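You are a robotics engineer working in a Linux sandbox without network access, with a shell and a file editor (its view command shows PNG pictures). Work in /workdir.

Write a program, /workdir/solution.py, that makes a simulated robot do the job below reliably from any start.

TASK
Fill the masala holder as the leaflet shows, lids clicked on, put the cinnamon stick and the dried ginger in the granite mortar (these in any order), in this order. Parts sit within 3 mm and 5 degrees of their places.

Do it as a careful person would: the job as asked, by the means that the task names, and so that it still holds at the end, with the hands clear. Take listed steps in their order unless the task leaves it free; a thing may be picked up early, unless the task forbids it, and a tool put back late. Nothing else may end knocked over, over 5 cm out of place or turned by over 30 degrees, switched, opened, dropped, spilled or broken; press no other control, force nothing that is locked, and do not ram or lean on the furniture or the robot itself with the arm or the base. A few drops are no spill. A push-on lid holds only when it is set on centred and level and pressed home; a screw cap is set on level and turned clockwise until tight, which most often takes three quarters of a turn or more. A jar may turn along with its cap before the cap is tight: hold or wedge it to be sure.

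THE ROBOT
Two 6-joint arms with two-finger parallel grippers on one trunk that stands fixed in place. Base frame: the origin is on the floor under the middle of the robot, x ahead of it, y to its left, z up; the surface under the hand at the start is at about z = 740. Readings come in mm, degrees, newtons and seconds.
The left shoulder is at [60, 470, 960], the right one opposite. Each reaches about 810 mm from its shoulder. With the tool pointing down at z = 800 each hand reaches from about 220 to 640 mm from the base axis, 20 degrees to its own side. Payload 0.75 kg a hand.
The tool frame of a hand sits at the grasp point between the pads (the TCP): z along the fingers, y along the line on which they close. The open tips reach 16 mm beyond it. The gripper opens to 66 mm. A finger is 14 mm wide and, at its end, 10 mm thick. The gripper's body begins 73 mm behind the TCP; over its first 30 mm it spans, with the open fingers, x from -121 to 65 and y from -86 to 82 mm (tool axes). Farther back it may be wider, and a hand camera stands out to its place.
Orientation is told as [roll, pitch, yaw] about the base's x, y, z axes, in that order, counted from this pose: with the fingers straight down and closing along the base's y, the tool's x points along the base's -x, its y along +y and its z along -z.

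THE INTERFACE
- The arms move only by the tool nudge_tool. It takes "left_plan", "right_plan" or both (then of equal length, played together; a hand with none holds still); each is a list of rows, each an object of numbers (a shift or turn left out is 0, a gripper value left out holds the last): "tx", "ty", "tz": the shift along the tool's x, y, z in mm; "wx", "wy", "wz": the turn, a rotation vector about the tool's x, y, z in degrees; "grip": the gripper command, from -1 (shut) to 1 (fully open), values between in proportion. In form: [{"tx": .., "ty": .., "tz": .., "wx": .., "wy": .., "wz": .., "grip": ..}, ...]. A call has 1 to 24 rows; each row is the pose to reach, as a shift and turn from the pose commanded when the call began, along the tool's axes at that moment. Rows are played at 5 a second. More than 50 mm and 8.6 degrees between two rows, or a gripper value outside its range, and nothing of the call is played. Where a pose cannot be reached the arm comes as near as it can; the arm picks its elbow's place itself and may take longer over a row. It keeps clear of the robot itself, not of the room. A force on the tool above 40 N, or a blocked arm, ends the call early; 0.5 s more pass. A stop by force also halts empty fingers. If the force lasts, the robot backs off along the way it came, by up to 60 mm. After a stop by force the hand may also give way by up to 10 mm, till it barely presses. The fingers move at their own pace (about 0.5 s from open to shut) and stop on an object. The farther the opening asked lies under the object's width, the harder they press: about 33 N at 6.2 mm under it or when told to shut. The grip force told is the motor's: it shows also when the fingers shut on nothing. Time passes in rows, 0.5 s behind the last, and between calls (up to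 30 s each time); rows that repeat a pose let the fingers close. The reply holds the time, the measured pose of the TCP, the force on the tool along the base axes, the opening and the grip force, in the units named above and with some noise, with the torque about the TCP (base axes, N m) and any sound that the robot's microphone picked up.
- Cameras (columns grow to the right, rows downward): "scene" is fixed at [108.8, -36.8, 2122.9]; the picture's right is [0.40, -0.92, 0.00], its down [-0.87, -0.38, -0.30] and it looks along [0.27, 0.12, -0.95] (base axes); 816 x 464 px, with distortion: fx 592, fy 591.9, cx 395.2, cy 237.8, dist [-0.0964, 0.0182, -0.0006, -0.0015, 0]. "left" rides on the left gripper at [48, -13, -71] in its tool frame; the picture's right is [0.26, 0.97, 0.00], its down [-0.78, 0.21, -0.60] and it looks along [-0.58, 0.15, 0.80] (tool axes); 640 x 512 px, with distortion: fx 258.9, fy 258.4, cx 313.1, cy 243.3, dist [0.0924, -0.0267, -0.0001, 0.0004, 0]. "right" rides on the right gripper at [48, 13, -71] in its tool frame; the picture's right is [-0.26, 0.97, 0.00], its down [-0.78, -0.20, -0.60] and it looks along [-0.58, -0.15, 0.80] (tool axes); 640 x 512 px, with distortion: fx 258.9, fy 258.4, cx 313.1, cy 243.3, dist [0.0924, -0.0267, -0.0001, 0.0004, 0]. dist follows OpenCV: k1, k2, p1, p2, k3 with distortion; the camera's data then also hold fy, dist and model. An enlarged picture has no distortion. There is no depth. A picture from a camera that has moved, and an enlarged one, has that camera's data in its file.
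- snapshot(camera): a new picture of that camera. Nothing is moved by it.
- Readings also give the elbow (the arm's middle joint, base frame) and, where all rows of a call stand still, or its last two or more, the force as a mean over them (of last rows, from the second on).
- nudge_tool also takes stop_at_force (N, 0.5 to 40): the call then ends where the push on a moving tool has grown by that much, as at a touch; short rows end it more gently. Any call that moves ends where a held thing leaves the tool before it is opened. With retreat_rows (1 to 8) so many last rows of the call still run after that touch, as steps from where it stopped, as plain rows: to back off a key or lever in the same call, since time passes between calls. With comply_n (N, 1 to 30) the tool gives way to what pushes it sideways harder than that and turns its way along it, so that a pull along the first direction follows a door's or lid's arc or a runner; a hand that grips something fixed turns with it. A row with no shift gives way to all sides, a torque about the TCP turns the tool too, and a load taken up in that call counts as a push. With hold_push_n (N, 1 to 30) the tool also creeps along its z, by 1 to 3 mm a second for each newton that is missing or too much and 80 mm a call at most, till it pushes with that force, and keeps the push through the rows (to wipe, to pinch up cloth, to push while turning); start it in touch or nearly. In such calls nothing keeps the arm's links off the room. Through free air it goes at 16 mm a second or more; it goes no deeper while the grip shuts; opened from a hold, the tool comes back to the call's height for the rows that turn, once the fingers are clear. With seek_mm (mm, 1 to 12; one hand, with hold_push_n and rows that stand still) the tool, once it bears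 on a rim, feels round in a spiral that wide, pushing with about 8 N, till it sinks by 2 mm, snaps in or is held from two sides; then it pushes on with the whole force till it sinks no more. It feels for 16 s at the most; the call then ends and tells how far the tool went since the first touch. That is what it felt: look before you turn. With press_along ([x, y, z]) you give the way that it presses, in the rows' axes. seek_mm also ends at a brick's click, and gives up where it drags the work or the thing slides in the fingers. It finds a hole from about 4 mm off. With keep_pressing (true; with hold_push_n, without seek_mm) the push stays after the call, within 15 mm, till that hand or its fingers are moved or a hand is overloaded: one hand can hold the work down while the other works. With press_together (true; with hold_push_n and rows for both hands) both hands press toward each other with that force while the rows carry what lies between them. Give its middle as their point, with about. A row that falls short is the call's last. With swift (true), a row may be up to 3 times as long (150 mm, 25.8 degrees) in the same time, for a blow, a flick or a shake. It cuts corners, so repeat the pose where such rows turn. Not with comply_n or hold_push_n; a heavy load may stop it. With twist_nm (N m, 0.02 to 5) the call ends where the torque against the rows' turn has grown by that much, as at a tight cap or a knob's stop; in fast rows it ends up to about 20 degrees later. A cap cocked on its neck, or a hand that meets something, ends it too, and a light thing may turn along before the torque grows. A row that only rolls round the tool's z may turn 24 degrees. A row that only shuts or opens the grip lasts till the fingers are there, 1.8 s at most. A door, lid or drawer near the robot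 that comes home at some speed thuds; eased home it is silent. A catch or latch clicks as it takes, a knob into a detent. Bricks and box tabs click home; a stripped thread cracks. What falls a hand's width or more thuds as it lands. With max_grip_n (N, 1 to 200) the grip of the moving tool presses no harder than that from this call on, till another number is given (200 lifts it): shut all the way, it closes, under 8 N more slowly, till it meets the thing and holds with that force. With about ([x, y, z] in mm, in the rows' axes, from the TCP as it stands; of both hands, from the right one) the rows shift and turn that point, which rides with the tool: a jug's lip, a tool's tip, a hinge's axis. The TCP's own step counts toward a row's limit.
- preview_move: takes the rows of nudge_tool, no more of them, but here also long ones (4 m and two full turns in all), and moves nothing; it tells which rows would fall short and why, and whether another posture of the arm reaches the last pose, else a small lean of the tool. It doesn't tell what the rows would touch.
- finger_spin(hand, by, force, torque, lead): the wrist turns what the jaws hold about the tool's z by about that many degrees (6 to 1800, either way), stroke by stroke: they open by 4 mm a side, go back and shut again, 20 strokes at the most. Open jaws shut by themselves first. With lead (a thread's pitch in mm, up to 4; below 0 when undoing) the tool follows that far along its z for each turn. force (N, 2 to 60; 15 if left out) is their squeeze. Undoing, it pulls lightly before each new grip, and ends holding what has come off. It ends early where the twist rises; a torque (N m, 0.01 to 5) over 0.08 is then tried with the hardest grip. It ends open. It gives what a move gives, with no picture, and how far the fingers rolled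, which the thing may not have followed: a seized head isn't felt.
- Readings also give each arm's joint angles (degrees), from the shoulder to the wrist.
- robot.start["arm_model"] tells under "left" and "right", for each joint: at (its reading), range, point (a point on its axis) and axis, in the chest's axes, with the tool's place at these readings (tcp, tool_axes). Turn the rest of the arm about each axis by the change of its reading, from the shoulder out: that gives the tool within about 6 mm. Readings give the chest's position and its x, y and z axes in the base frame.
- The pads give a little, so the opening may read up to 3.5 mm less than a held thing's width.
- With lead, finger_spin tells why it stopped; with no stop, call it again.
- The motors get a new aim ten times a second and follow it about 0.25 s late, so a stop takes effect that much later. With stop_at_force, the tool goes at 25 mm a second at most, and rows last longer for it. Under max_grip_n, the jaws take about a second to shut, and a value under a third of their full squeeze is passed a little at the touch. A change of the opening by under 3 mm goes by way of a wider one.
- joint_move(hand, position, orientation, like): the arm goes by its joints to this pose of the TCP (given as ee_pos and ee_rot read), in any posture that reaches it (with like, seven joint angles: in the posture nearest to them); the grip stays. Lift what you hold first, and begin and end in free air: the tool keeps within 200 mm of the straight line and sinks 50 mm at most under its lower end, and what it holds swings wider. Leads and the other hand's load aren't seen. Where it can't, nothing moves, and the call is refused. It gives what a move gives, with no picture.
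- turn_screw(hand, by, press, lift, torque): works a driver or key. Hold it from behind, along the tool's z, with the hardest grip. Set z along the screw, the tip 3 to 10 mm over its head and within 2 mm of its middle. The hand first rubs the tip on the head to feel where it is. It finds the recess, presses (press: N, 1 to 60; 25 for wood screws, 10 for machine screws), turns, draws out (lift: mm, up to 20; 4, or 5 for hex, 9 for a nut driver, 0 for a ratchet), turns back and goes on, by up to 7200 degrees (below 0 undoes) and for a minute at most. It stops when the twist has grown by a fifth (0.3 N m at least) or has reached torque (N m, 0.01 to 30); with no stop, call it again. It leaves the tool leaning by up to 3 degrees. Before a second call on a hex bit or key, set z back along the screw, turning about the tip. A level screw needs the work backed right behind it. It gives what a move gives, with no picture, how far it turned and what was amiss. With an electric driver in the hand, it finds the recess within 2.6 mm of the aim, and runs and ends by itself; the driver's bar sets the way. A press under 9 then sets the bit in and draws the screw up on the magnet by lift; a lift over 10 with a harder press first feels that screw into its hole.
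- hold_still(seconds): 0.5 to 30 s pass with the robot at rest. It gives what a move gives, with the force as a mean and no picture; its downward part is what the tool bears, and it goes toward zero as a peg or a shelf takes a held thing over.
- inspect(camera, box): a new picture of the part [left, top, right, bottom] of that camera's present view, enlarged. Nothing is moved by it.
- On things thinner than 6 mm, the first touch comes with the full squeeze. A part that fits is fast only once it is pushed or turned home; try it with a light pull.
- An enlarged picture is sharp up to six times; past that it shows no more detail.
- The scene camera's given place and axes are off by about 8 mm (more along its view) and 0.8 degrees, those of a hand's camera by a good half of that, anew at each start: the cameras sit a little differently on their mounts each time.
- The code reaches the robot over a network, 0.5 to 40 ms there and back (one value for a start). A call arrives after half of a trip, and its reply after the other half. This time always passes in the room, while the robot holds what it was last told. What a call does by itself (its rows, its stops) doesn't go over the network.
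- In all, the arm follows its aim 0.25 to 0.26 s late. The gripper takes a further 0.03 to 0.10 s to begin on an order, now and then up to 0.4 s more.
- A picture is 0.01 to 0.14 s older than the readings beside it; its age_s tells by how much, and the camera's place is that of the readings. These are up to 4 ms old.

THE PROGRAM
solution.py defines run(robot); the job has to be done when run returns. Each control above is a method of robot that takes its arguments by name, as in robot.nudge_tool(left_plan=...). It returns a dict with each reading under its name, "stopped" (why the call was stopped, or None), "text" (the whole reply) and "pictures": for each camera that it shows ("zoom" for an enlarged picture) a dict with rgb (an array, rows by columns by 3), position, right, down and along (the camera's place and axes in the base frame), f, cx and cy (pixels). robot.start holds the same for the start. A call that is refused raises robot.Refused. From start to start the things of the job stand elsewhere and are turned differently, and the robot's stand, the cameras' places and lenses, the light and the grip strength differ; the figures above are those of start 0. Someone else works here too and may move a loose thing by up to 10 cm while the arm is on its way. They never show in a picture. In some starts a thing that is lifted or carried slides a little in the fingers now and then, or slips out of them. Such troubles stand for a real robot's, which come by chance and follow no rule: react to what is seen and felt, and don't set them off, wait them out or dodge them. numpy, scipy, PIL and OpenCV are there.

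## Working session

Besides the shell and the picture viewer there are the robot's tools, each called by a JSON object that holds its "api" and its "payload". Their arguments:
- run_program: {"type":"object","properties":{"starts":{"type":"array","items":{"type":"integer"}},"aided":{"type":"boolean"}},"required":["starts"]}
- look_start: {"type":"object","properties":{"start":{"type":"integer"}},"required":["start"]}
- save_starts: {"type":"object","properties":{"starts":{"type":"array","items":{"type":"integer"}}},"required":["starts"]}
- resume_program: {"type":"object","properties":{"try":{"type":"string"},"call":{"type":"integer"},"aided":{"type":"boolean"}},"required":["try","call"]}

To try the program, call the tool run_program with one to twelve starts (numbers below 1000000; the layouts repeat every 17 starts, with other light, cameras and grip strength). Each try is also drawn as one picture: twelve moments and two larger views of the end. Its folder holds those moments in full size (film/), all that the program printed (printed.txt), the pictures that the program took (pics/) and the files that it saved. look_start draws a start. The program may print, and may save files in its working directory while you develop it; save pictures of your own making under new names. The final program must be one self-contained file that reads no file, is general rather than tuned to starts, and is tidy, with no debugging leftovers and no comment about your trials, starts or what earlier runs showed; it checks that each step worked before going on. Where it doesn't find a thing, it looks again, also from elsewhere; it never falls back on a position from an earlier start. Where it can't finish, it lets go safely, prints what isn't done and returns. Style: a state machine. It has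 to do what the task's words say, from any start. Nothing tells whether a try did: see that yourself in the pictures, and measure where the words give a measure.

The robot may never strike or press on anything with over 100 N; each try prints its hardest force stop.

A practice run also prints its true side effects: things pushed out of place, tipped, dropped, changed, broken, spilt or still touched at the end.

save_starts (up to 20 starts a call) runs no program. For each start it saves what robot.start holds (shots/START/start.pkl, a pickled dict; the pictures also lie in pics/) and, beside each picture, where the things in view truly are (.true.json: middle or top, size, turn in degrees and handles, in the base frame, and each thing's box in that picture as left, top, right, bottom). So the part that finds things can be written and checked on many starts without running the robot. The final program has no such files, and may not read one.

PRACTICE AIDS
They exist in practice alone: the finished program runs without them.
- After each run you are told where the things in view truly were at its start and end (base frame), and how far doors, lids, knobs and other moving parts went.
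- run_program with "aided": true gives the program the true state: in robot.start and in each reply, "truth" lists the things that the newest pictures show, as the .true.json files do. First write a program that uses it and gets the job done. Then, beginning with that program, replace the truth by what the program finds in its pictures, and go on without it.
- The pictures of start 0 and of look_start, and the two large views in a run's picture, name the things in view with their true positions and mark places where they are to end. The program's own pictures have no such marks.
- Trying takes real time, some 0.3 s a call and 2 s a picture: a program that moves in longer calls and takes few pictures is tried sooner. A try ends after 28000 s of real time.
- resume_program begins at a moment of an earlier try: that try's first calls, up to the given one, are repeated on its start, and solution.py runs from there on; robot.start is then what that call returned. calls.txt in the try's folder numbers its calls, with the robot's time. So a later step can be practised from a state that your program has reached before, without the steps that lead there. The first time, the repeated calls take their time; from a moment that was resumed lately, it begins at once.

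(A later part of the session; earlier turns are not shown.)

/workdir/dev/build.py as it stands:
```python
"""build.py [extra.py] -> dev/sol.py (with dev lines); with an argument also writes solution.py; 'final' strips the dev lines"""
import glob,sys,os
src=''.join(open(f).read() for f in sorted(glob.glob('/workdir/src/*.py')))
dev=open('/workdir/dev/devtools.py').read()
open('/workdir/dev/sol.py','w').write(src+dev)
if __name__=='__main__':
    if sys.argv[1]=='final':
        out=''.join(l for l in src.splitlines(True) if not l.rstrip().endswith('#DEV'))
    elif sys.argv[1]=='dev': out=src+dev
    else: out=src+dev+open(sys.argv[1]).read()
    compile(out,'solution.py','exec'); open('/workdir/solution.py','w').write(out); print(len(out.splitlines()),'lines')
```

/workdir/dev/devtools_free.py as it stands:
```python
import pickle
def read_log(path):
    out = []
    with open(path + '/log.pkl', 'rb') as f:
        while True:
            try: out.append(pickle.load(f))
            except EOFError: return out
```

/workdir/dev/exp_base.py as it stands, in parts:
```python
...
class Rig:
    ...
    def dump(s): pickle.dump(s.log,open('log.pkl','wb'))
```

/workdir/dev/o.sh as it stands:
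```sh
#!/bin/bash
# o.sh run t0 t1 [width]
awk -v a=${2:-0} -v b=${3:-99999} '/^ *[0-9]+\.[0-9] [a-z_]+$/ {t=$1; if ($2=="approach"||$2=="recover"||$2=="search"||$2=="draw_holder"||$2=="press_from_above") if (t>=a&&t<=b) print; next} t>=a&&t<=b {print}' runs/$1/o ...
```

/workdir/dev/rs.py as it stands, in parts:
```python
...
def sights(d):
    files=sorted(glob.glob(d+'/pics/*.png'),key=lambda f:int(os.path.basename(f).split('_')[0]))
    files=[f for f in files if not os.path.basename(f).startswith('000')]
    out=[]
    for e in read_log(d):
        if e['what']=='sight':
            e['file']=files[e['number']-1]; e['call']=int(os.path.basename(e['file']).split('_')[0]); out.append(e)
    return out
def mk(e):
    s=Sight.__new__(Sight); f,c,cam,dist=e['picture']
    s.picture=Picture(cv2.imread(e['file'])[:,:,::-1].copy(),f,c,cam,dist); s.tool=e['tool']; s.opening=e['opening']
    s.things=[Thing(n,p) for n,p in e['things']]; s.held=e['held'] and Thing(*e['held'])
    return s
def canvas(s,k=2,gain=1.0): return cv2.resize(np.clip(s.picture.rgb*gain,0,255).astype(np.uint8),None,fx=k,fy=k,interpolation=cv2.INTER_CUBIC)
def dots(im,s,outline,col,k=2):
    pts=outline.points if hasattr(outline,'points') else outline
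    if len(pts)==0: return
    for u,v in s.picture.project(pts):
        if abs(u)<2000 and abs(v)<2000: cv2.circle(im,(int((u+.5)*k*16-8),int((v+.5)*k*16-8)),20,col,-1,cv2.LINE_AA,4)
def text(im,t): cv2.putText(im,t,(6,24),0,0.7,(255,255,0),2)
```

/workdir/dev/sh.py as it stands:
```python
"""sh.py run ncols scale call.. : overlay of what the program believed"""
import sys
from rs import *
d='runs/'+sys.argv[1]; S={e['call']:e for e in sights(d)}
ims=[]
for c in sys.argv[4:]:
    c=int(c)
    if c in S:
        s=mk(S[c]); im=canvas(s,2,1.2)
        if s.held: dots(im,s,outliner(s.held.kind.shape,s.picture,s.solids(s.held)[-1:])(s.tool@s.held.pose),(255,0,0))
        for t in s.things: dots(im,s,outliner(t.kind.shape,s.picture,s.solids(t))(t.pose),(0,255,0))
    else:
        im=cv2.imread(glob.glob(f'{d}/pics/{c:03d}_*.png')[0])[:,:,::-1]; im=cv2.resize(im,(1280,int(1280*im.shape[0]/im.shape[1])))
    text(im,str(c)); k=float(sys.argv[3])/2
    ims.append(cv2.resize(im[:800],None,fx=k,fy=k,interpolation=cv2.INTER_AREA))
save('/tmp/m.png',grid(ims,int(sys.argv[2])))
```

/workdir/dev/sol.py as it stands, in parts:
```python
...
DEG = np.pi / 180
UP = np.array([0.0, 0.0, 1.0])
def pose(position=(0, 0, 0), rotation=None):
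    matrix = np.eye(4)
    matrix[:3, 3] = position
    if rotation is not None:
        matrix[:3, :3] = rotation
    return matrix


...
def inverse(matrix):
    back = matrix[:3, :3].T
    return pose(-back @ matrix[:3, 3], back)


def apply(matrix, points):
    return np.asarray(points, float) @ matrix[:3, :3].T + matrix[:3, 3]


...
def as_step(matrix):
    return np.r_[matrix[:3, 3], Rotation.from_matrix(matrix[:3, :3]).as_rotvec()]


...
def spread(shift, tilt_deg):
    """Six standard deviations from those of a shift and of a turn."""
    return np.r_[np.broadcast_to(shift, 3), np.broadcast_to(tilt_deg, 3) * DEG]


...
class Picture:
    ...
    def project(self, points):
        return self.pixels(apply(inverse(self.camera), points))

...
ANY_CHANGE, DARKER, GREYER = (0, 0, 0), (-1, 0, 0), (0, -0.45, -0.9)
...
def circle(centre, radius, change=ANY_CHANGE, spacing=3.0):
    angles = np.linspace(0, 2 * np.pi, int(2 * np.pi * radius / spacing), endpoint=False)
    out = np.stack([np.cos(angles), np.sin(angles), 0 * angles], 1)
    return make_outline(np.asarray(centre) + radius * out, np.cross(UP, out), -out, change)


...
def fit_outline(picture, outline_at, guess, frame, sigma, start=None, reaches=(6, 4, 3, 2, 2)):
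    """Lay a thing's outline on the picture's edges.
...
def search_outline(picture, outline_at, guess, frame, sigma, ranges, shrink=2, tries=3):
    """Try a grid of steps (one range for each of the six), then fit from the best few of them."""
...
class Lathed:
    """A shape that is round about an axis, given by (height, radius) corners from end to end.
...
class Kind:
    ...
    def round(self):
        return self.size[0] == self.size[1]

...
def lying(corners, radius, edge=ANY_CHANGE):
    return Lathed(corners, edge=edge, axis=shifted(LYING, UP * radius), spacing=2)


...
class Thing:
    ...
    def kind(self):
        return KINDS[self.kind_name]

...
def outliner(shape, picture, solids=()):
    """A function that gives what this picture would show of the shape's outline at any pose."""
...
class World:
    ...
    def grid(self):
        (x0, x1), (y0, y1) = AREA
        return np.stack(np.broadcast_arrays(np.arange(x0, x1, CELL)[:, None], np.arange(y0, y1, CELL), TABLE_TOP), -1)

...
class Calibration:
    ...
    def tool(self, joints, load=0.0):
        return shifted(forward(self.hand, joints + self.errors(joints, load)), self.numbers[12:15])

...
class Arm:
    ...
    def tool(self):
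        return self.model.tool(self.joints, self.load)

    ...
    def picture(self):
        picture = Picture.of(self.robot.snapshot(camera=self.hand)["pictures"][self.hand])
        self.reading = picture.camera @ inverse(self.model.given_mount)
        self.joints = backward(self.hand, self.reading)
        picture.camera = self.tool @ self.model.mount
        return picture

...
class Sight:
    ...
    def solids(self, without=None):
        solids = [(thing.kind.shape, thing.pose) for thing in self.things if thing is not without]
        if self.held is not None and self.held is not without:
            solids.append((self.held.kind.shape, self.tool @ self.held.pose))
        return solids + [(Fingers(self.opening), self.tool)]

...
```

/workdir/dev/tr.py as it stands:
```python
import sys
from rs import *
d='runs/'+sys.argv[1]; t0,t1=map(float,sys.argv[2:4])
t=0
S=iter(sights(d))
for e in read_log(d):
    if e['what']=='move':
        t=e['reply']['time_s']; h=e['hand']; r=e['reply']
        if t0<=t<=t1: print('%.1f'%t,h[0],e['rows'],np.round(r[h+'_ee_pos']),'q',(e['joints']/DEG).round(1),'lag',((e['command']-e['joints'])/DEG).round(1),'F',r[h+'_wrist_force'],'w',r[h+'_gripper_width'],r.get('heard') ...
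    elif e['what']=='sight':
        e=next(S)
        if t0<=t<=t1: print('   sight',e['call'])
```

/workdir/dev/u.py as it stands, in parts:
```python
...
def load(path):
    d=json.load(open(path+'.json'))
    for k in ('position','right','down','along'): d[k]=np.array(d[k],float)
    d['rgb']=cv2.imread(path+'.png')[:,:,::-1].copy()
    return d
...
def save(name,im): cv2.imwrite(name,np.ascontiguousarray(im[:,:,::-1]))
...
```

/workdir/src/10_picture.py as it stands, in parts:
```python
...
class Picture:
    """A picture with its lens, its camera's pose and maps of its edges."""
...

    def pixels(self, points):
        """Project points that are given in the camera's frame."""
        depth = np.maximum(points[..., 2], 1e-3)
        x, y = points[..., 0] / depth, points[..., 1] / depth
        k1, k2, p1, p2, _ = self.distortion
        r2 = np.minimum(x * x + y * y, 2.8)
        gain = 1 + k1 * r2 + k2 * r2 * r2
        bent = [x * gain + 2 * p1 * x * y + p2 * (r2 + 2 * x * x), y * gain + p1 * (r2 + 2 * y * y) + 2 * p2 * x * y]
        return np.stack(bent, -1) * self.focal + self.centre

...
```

```bash
cd /workdir
python - <<'E'
p='/workdir/src/10_picture.py'; s=open(p).read()
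s=s.replace('''    def pixels(self, points):
''','''    def halved(self):
        rgb = cv2.resize(self.rgb, None, fx=0.5, fy=0.5, interpolation=cv2.INTER_AREA)
        return Picture(rgb, self.focal / 2, self.centre / 2 - 0.25, self.camera, self.distortion)

    def pixels(self, points):
''',1); open(p,'w').write(s)
E
cat > /tmp/a.py <<'E'
from rs import *
D=[]
for d in sorted(glob.glob('runs/01[56]_*')):
    last=None
    for e in sights(d):
        if e['held'] and e['held'][0]=='mortar':
            if last is None or e['call']!=last+1: D.append((d,e,'held'))
            last=e['call']
        elif not e['held']:
            m=[p for n,p in e['things'] if n=='mortar']
            if m and abs(np.linalg.norm((m[0]-e['tool'])[:2,3])-40)<22 and e['tool'][2,3]<870 and e['opening']<30: D.append((d,e,'free'))
print([(d[9:],e['call'],k[0]) for d,e,k in D])
pickle.dump(D,open('/tmp/mortar.pkl','wb'))
ims=[]
for d,e,k in D:
    if k=='held':
        s=mk(e); im=canvas(s,2,1.3); dots(im,s,outliner(s.held.kind.shape,s.picture,s.solids(s.held)[-1:])(s.tool@s.held.pose),(255,0,0)); im=im[:760].copy(); text(im,d[5:]+' %d'%e['call']); ims.append(cv2.resize(im,None,fx=.38,fy=.38,interpolation=cv2.INTER_AREA))
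save('/tmp/m.png',grid(ims,4))
E
./py /tmp/a.py
```

```text
[('start3', 456, 'f'), ('start3', 458, 'f'), ('start3', 464, 'h'), ('start3', 520, 'h'), ('start3', 543, 'f'), ('start1', 474, 'f'), ('start1', 476, 'f'), ('start1', 482, 'h'), ('start1', 492, 'f'), ('start10', 507, 'f'), ('start10', 509, 'f'), ('start10', 513, 'h'), ('start10', 553, 'f'), ('start10', 634, 'f'), ('start10', 636, 'f'), ('start10', 641, 'h'), ('start10', 673, 'f'), ('start11', 515, 'f'), ('start11', 517, 'f'), ('start11', 522, 'h'), ('start11', 536, 'f'), ('start13', 443, 'f'), ('start13', 445, 'f'), ('start13', 449, 'h'), ('start13', 471, 'f'), ('start13', 473, 'f'), ('start13', 480, 'h'), ('start13', 483, 'h'), ('start13', 489, 'h'), ('start13', 511, 'f'), ('start13', 513, 'f'), ('start13', 517, 'h'), ('start13', 539, 'f'), ('start13', 541, 'f'), ('start13', 546, 'h'), ('start13', 549, 'h'), ('start13', 559, 'f'), ('start8', 500, 'f'), ('start8', 502, 'f'), ('start8', 507, 'h'), ('start8', 510, 'h'), ('start8', 520, 'f')]
```

View /tmp/m.png

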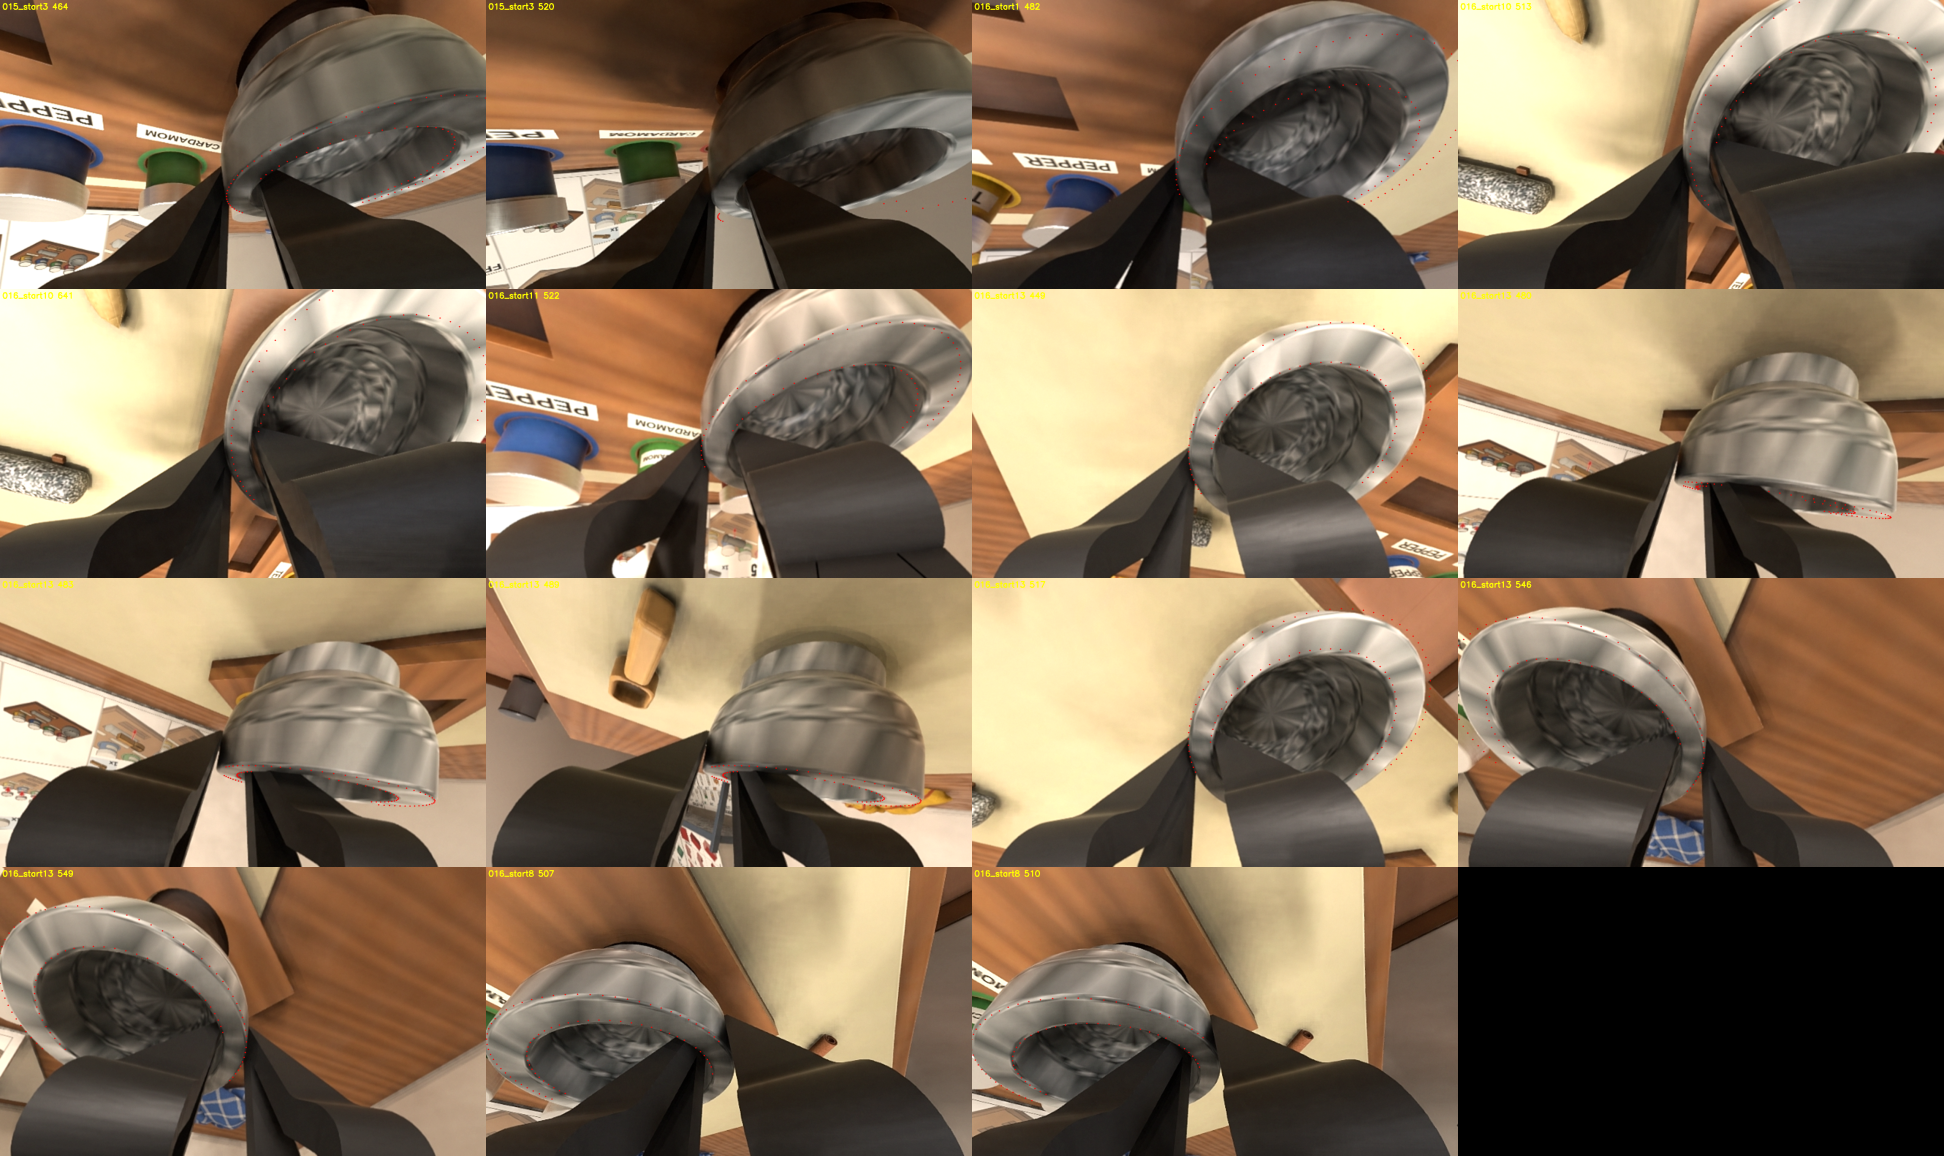

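```bash
cd /workdir; cat > /tmp/a.py <<'E'
from rs import *
D=pickle.load(open('/tmp/mortar.pkl','rb'))
D=[x for x in D if x[1]['call'] not in (520,483,549,510) or x[2]=='free']
def shape(p):
    rf,zf,r1,z1,r2,z2,r3,z3,r4,z4,r5,ri=p
    return Lathed([(0,0),(0.5,rf),(zf,rf),(zf+0.3,r1),(z1,r2),(z2,r3),(z3,r4),(z4,r5),(z4+1,r5-1),(z4+1.001,ri),(z4+1.002,0)],{9:DARKER})
P=np.array([34,13,36.5,20,41.5,30,44.8,42,45.2,52.5,44.6,34.3])
items=[]
for d,e,k in D:
    s=mk(e); s.picture=s.picture.halved()
    if k=='held':
        g=s.tool@s.held.pose; side=np.sign((inverse(g)@s.tool)[1,3]); fr=s.tool@pose(apply(s.held.pose,(0,39.7*side,45))); sig=spread((4,1,4),(4,6,3)); sol=s.solids(s.held)[-1:]
    else:
        t=[t for t in s.things if t.name=='mortar'][0]; g=t.pose; fr=pose(apply(g,UP*54)); sig=spread((5,5,3),(3,3,.01)); sol=s.solids(t)
    sh=shape(P); sf=np.arange(-9,9.1,1.5)
    f=search_outline(s.picture,outliner(sh,s.picture,sol),g,fr,sig,[sf,sf if k=='free' else [0],sf if k=='held' else [0],np.arange(-2,3)*4*DEG if k=='held' else [0],np.arange(-3,4)*4*DEG if k=='held' else [0],[0]],2)
    six=as_step(inverse(fr)@f.pose@inverse(g)@fr)
    items.append([s,g,fr,sig,sol,six,d,e,k])
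def score(P,update=False):
    sh=shape(P); tot=0
    for it in items:
        s,g,fr,sig,sol,six=it[:6]
        f=fit_outline(s.picture,outliner(sh,s.picture,sol[-1:]),g,fr,sig,six,(3,2,2))
        if update: it[5]=as_step(inverse(fr)@f.pose@inverse(g)@fr); it[9:]=[f]
        tot+=f.strength
    return tot/len(items)
best=score(P,True); print(best)
for stp in (1,0.6,0.4,0.25):
    for i in range(len(P)):
        for sg in (1,-1):
            Q=P.copy(); Q[i]+=sg*stp*(2 if i in (1,3,5,7) else 1); v=score(Q)
            if v>best: best=v; P=Q; break
    best=score(P,True); print(stp,best,P.round(2).tolist(),flush=True)
sh=shape(P); ims=[]
for s,g,fr,sig,sol,six,d,e,k,f in items:
    if k=='held':
        print(d[5:],e['call'],(six/spread(1,1)).round(1),'%.2f %d'%(f.support,f.count))
        s=mk(e); im=canvas(s,2,1.3); 
        for u,v in s.picture.project(outliner(sh,s.picture,sol)(f.pose).points): cv2.circle(im,(int(2*u+.5),int(2*v+.5)),4,(255,0,0),-1)
        im=im[:760].copy(); text(im,d[5:]+' %d'%e['call']); ims.append(cv2.resize(im,None,fx=.38,fy=.38,interpolation=cv2.INTER_AREA))
print([round(it[9].support,2) for it in items if it[8]=='free'])
save('/tmp/m.png',grid(ims,4))
E
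time ./py /tmp/a.py
```

```text
0.5550905066025478
1 0.5612182293540056 [34.0, 15.0, 36.5, 20.0, 41.5, 32.0, 44.8, 40.0, 45.2, 51.5, 44.6, 34.3]
0.6 0.5657376011029346 [34.6, 16.2, 36.5, 20.0, 41.5, 33.2, 44.8, 38.8, 44.6, 50.9, 44.6, 34.3]
0.4 0.5671608712913393 [34.2, 16.2, 36.5, 20.0, 41.5, 32.4, 44.8, 38.8, 44.6, 50.9, 44.6, 34.3]
0.25 0.5685341044173371 [33.95, 16.2, 36.5, 20.0, 41.5, 32.4, 44.8, 38.3, 44.6, 50.9, 44.6, 34.3]
015_start3 464 [-0.3  0.4 -4.5 -0.9  0.6 -0.5] 0.82 126
016_start1 482 [ 1.1 -0.   0.8  1.6 -3.4 -0.4] 0.91 128
016_start10 513 [ 0.7 -2.7 -2.6  0.6  0.1 -0.4] 0.84 69
016_start10 641 [ 0.6 -2.3 -1.4 -0.1 -3.4 -0.7] 0.82 69
016_start11 522 [ 0.4  1.4 -1.6 -2.4  0.4  0.3] 0.81 78
016_start13 449 [-0.3  0.2 -0.6 -0.  -0.3  0.1] 0.88 120
016_start13 480 [-0.2 -2.1 -2.4 -1.6 -3.8 -0.2] 0.78 128
016_start13 489 [-0.8 -1.4 -2.4 -0.6 -0.5 -0.4] 0.83 133
016_start13 517 [-0.9  0.3 -1.1  0.  -0.6  0.4] 0.88 122
016_start13 546 [-0.1  0.7 -0.9 -0.2  0.4 -0.1] 0.90 120
016_start8 507 [-0.2  1.3 -2.6  1.5  1.   0. ] 0.84 108
[0.88, 0.84, 0.7, 0.88, 0.83, 0.95, 0.9, 0.82, 0.95, 0.96, 0.92, 0.93, 0.87, 0.86, 0.92, 0.96, 0.92, 0.85, 0.85, 0.96, 0.93, 0.94, 0.91, 0.9, 0.93, 0.82, 0.92]
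real	0m43.264s
user	0m40.844s
sys	0m2.203s
```

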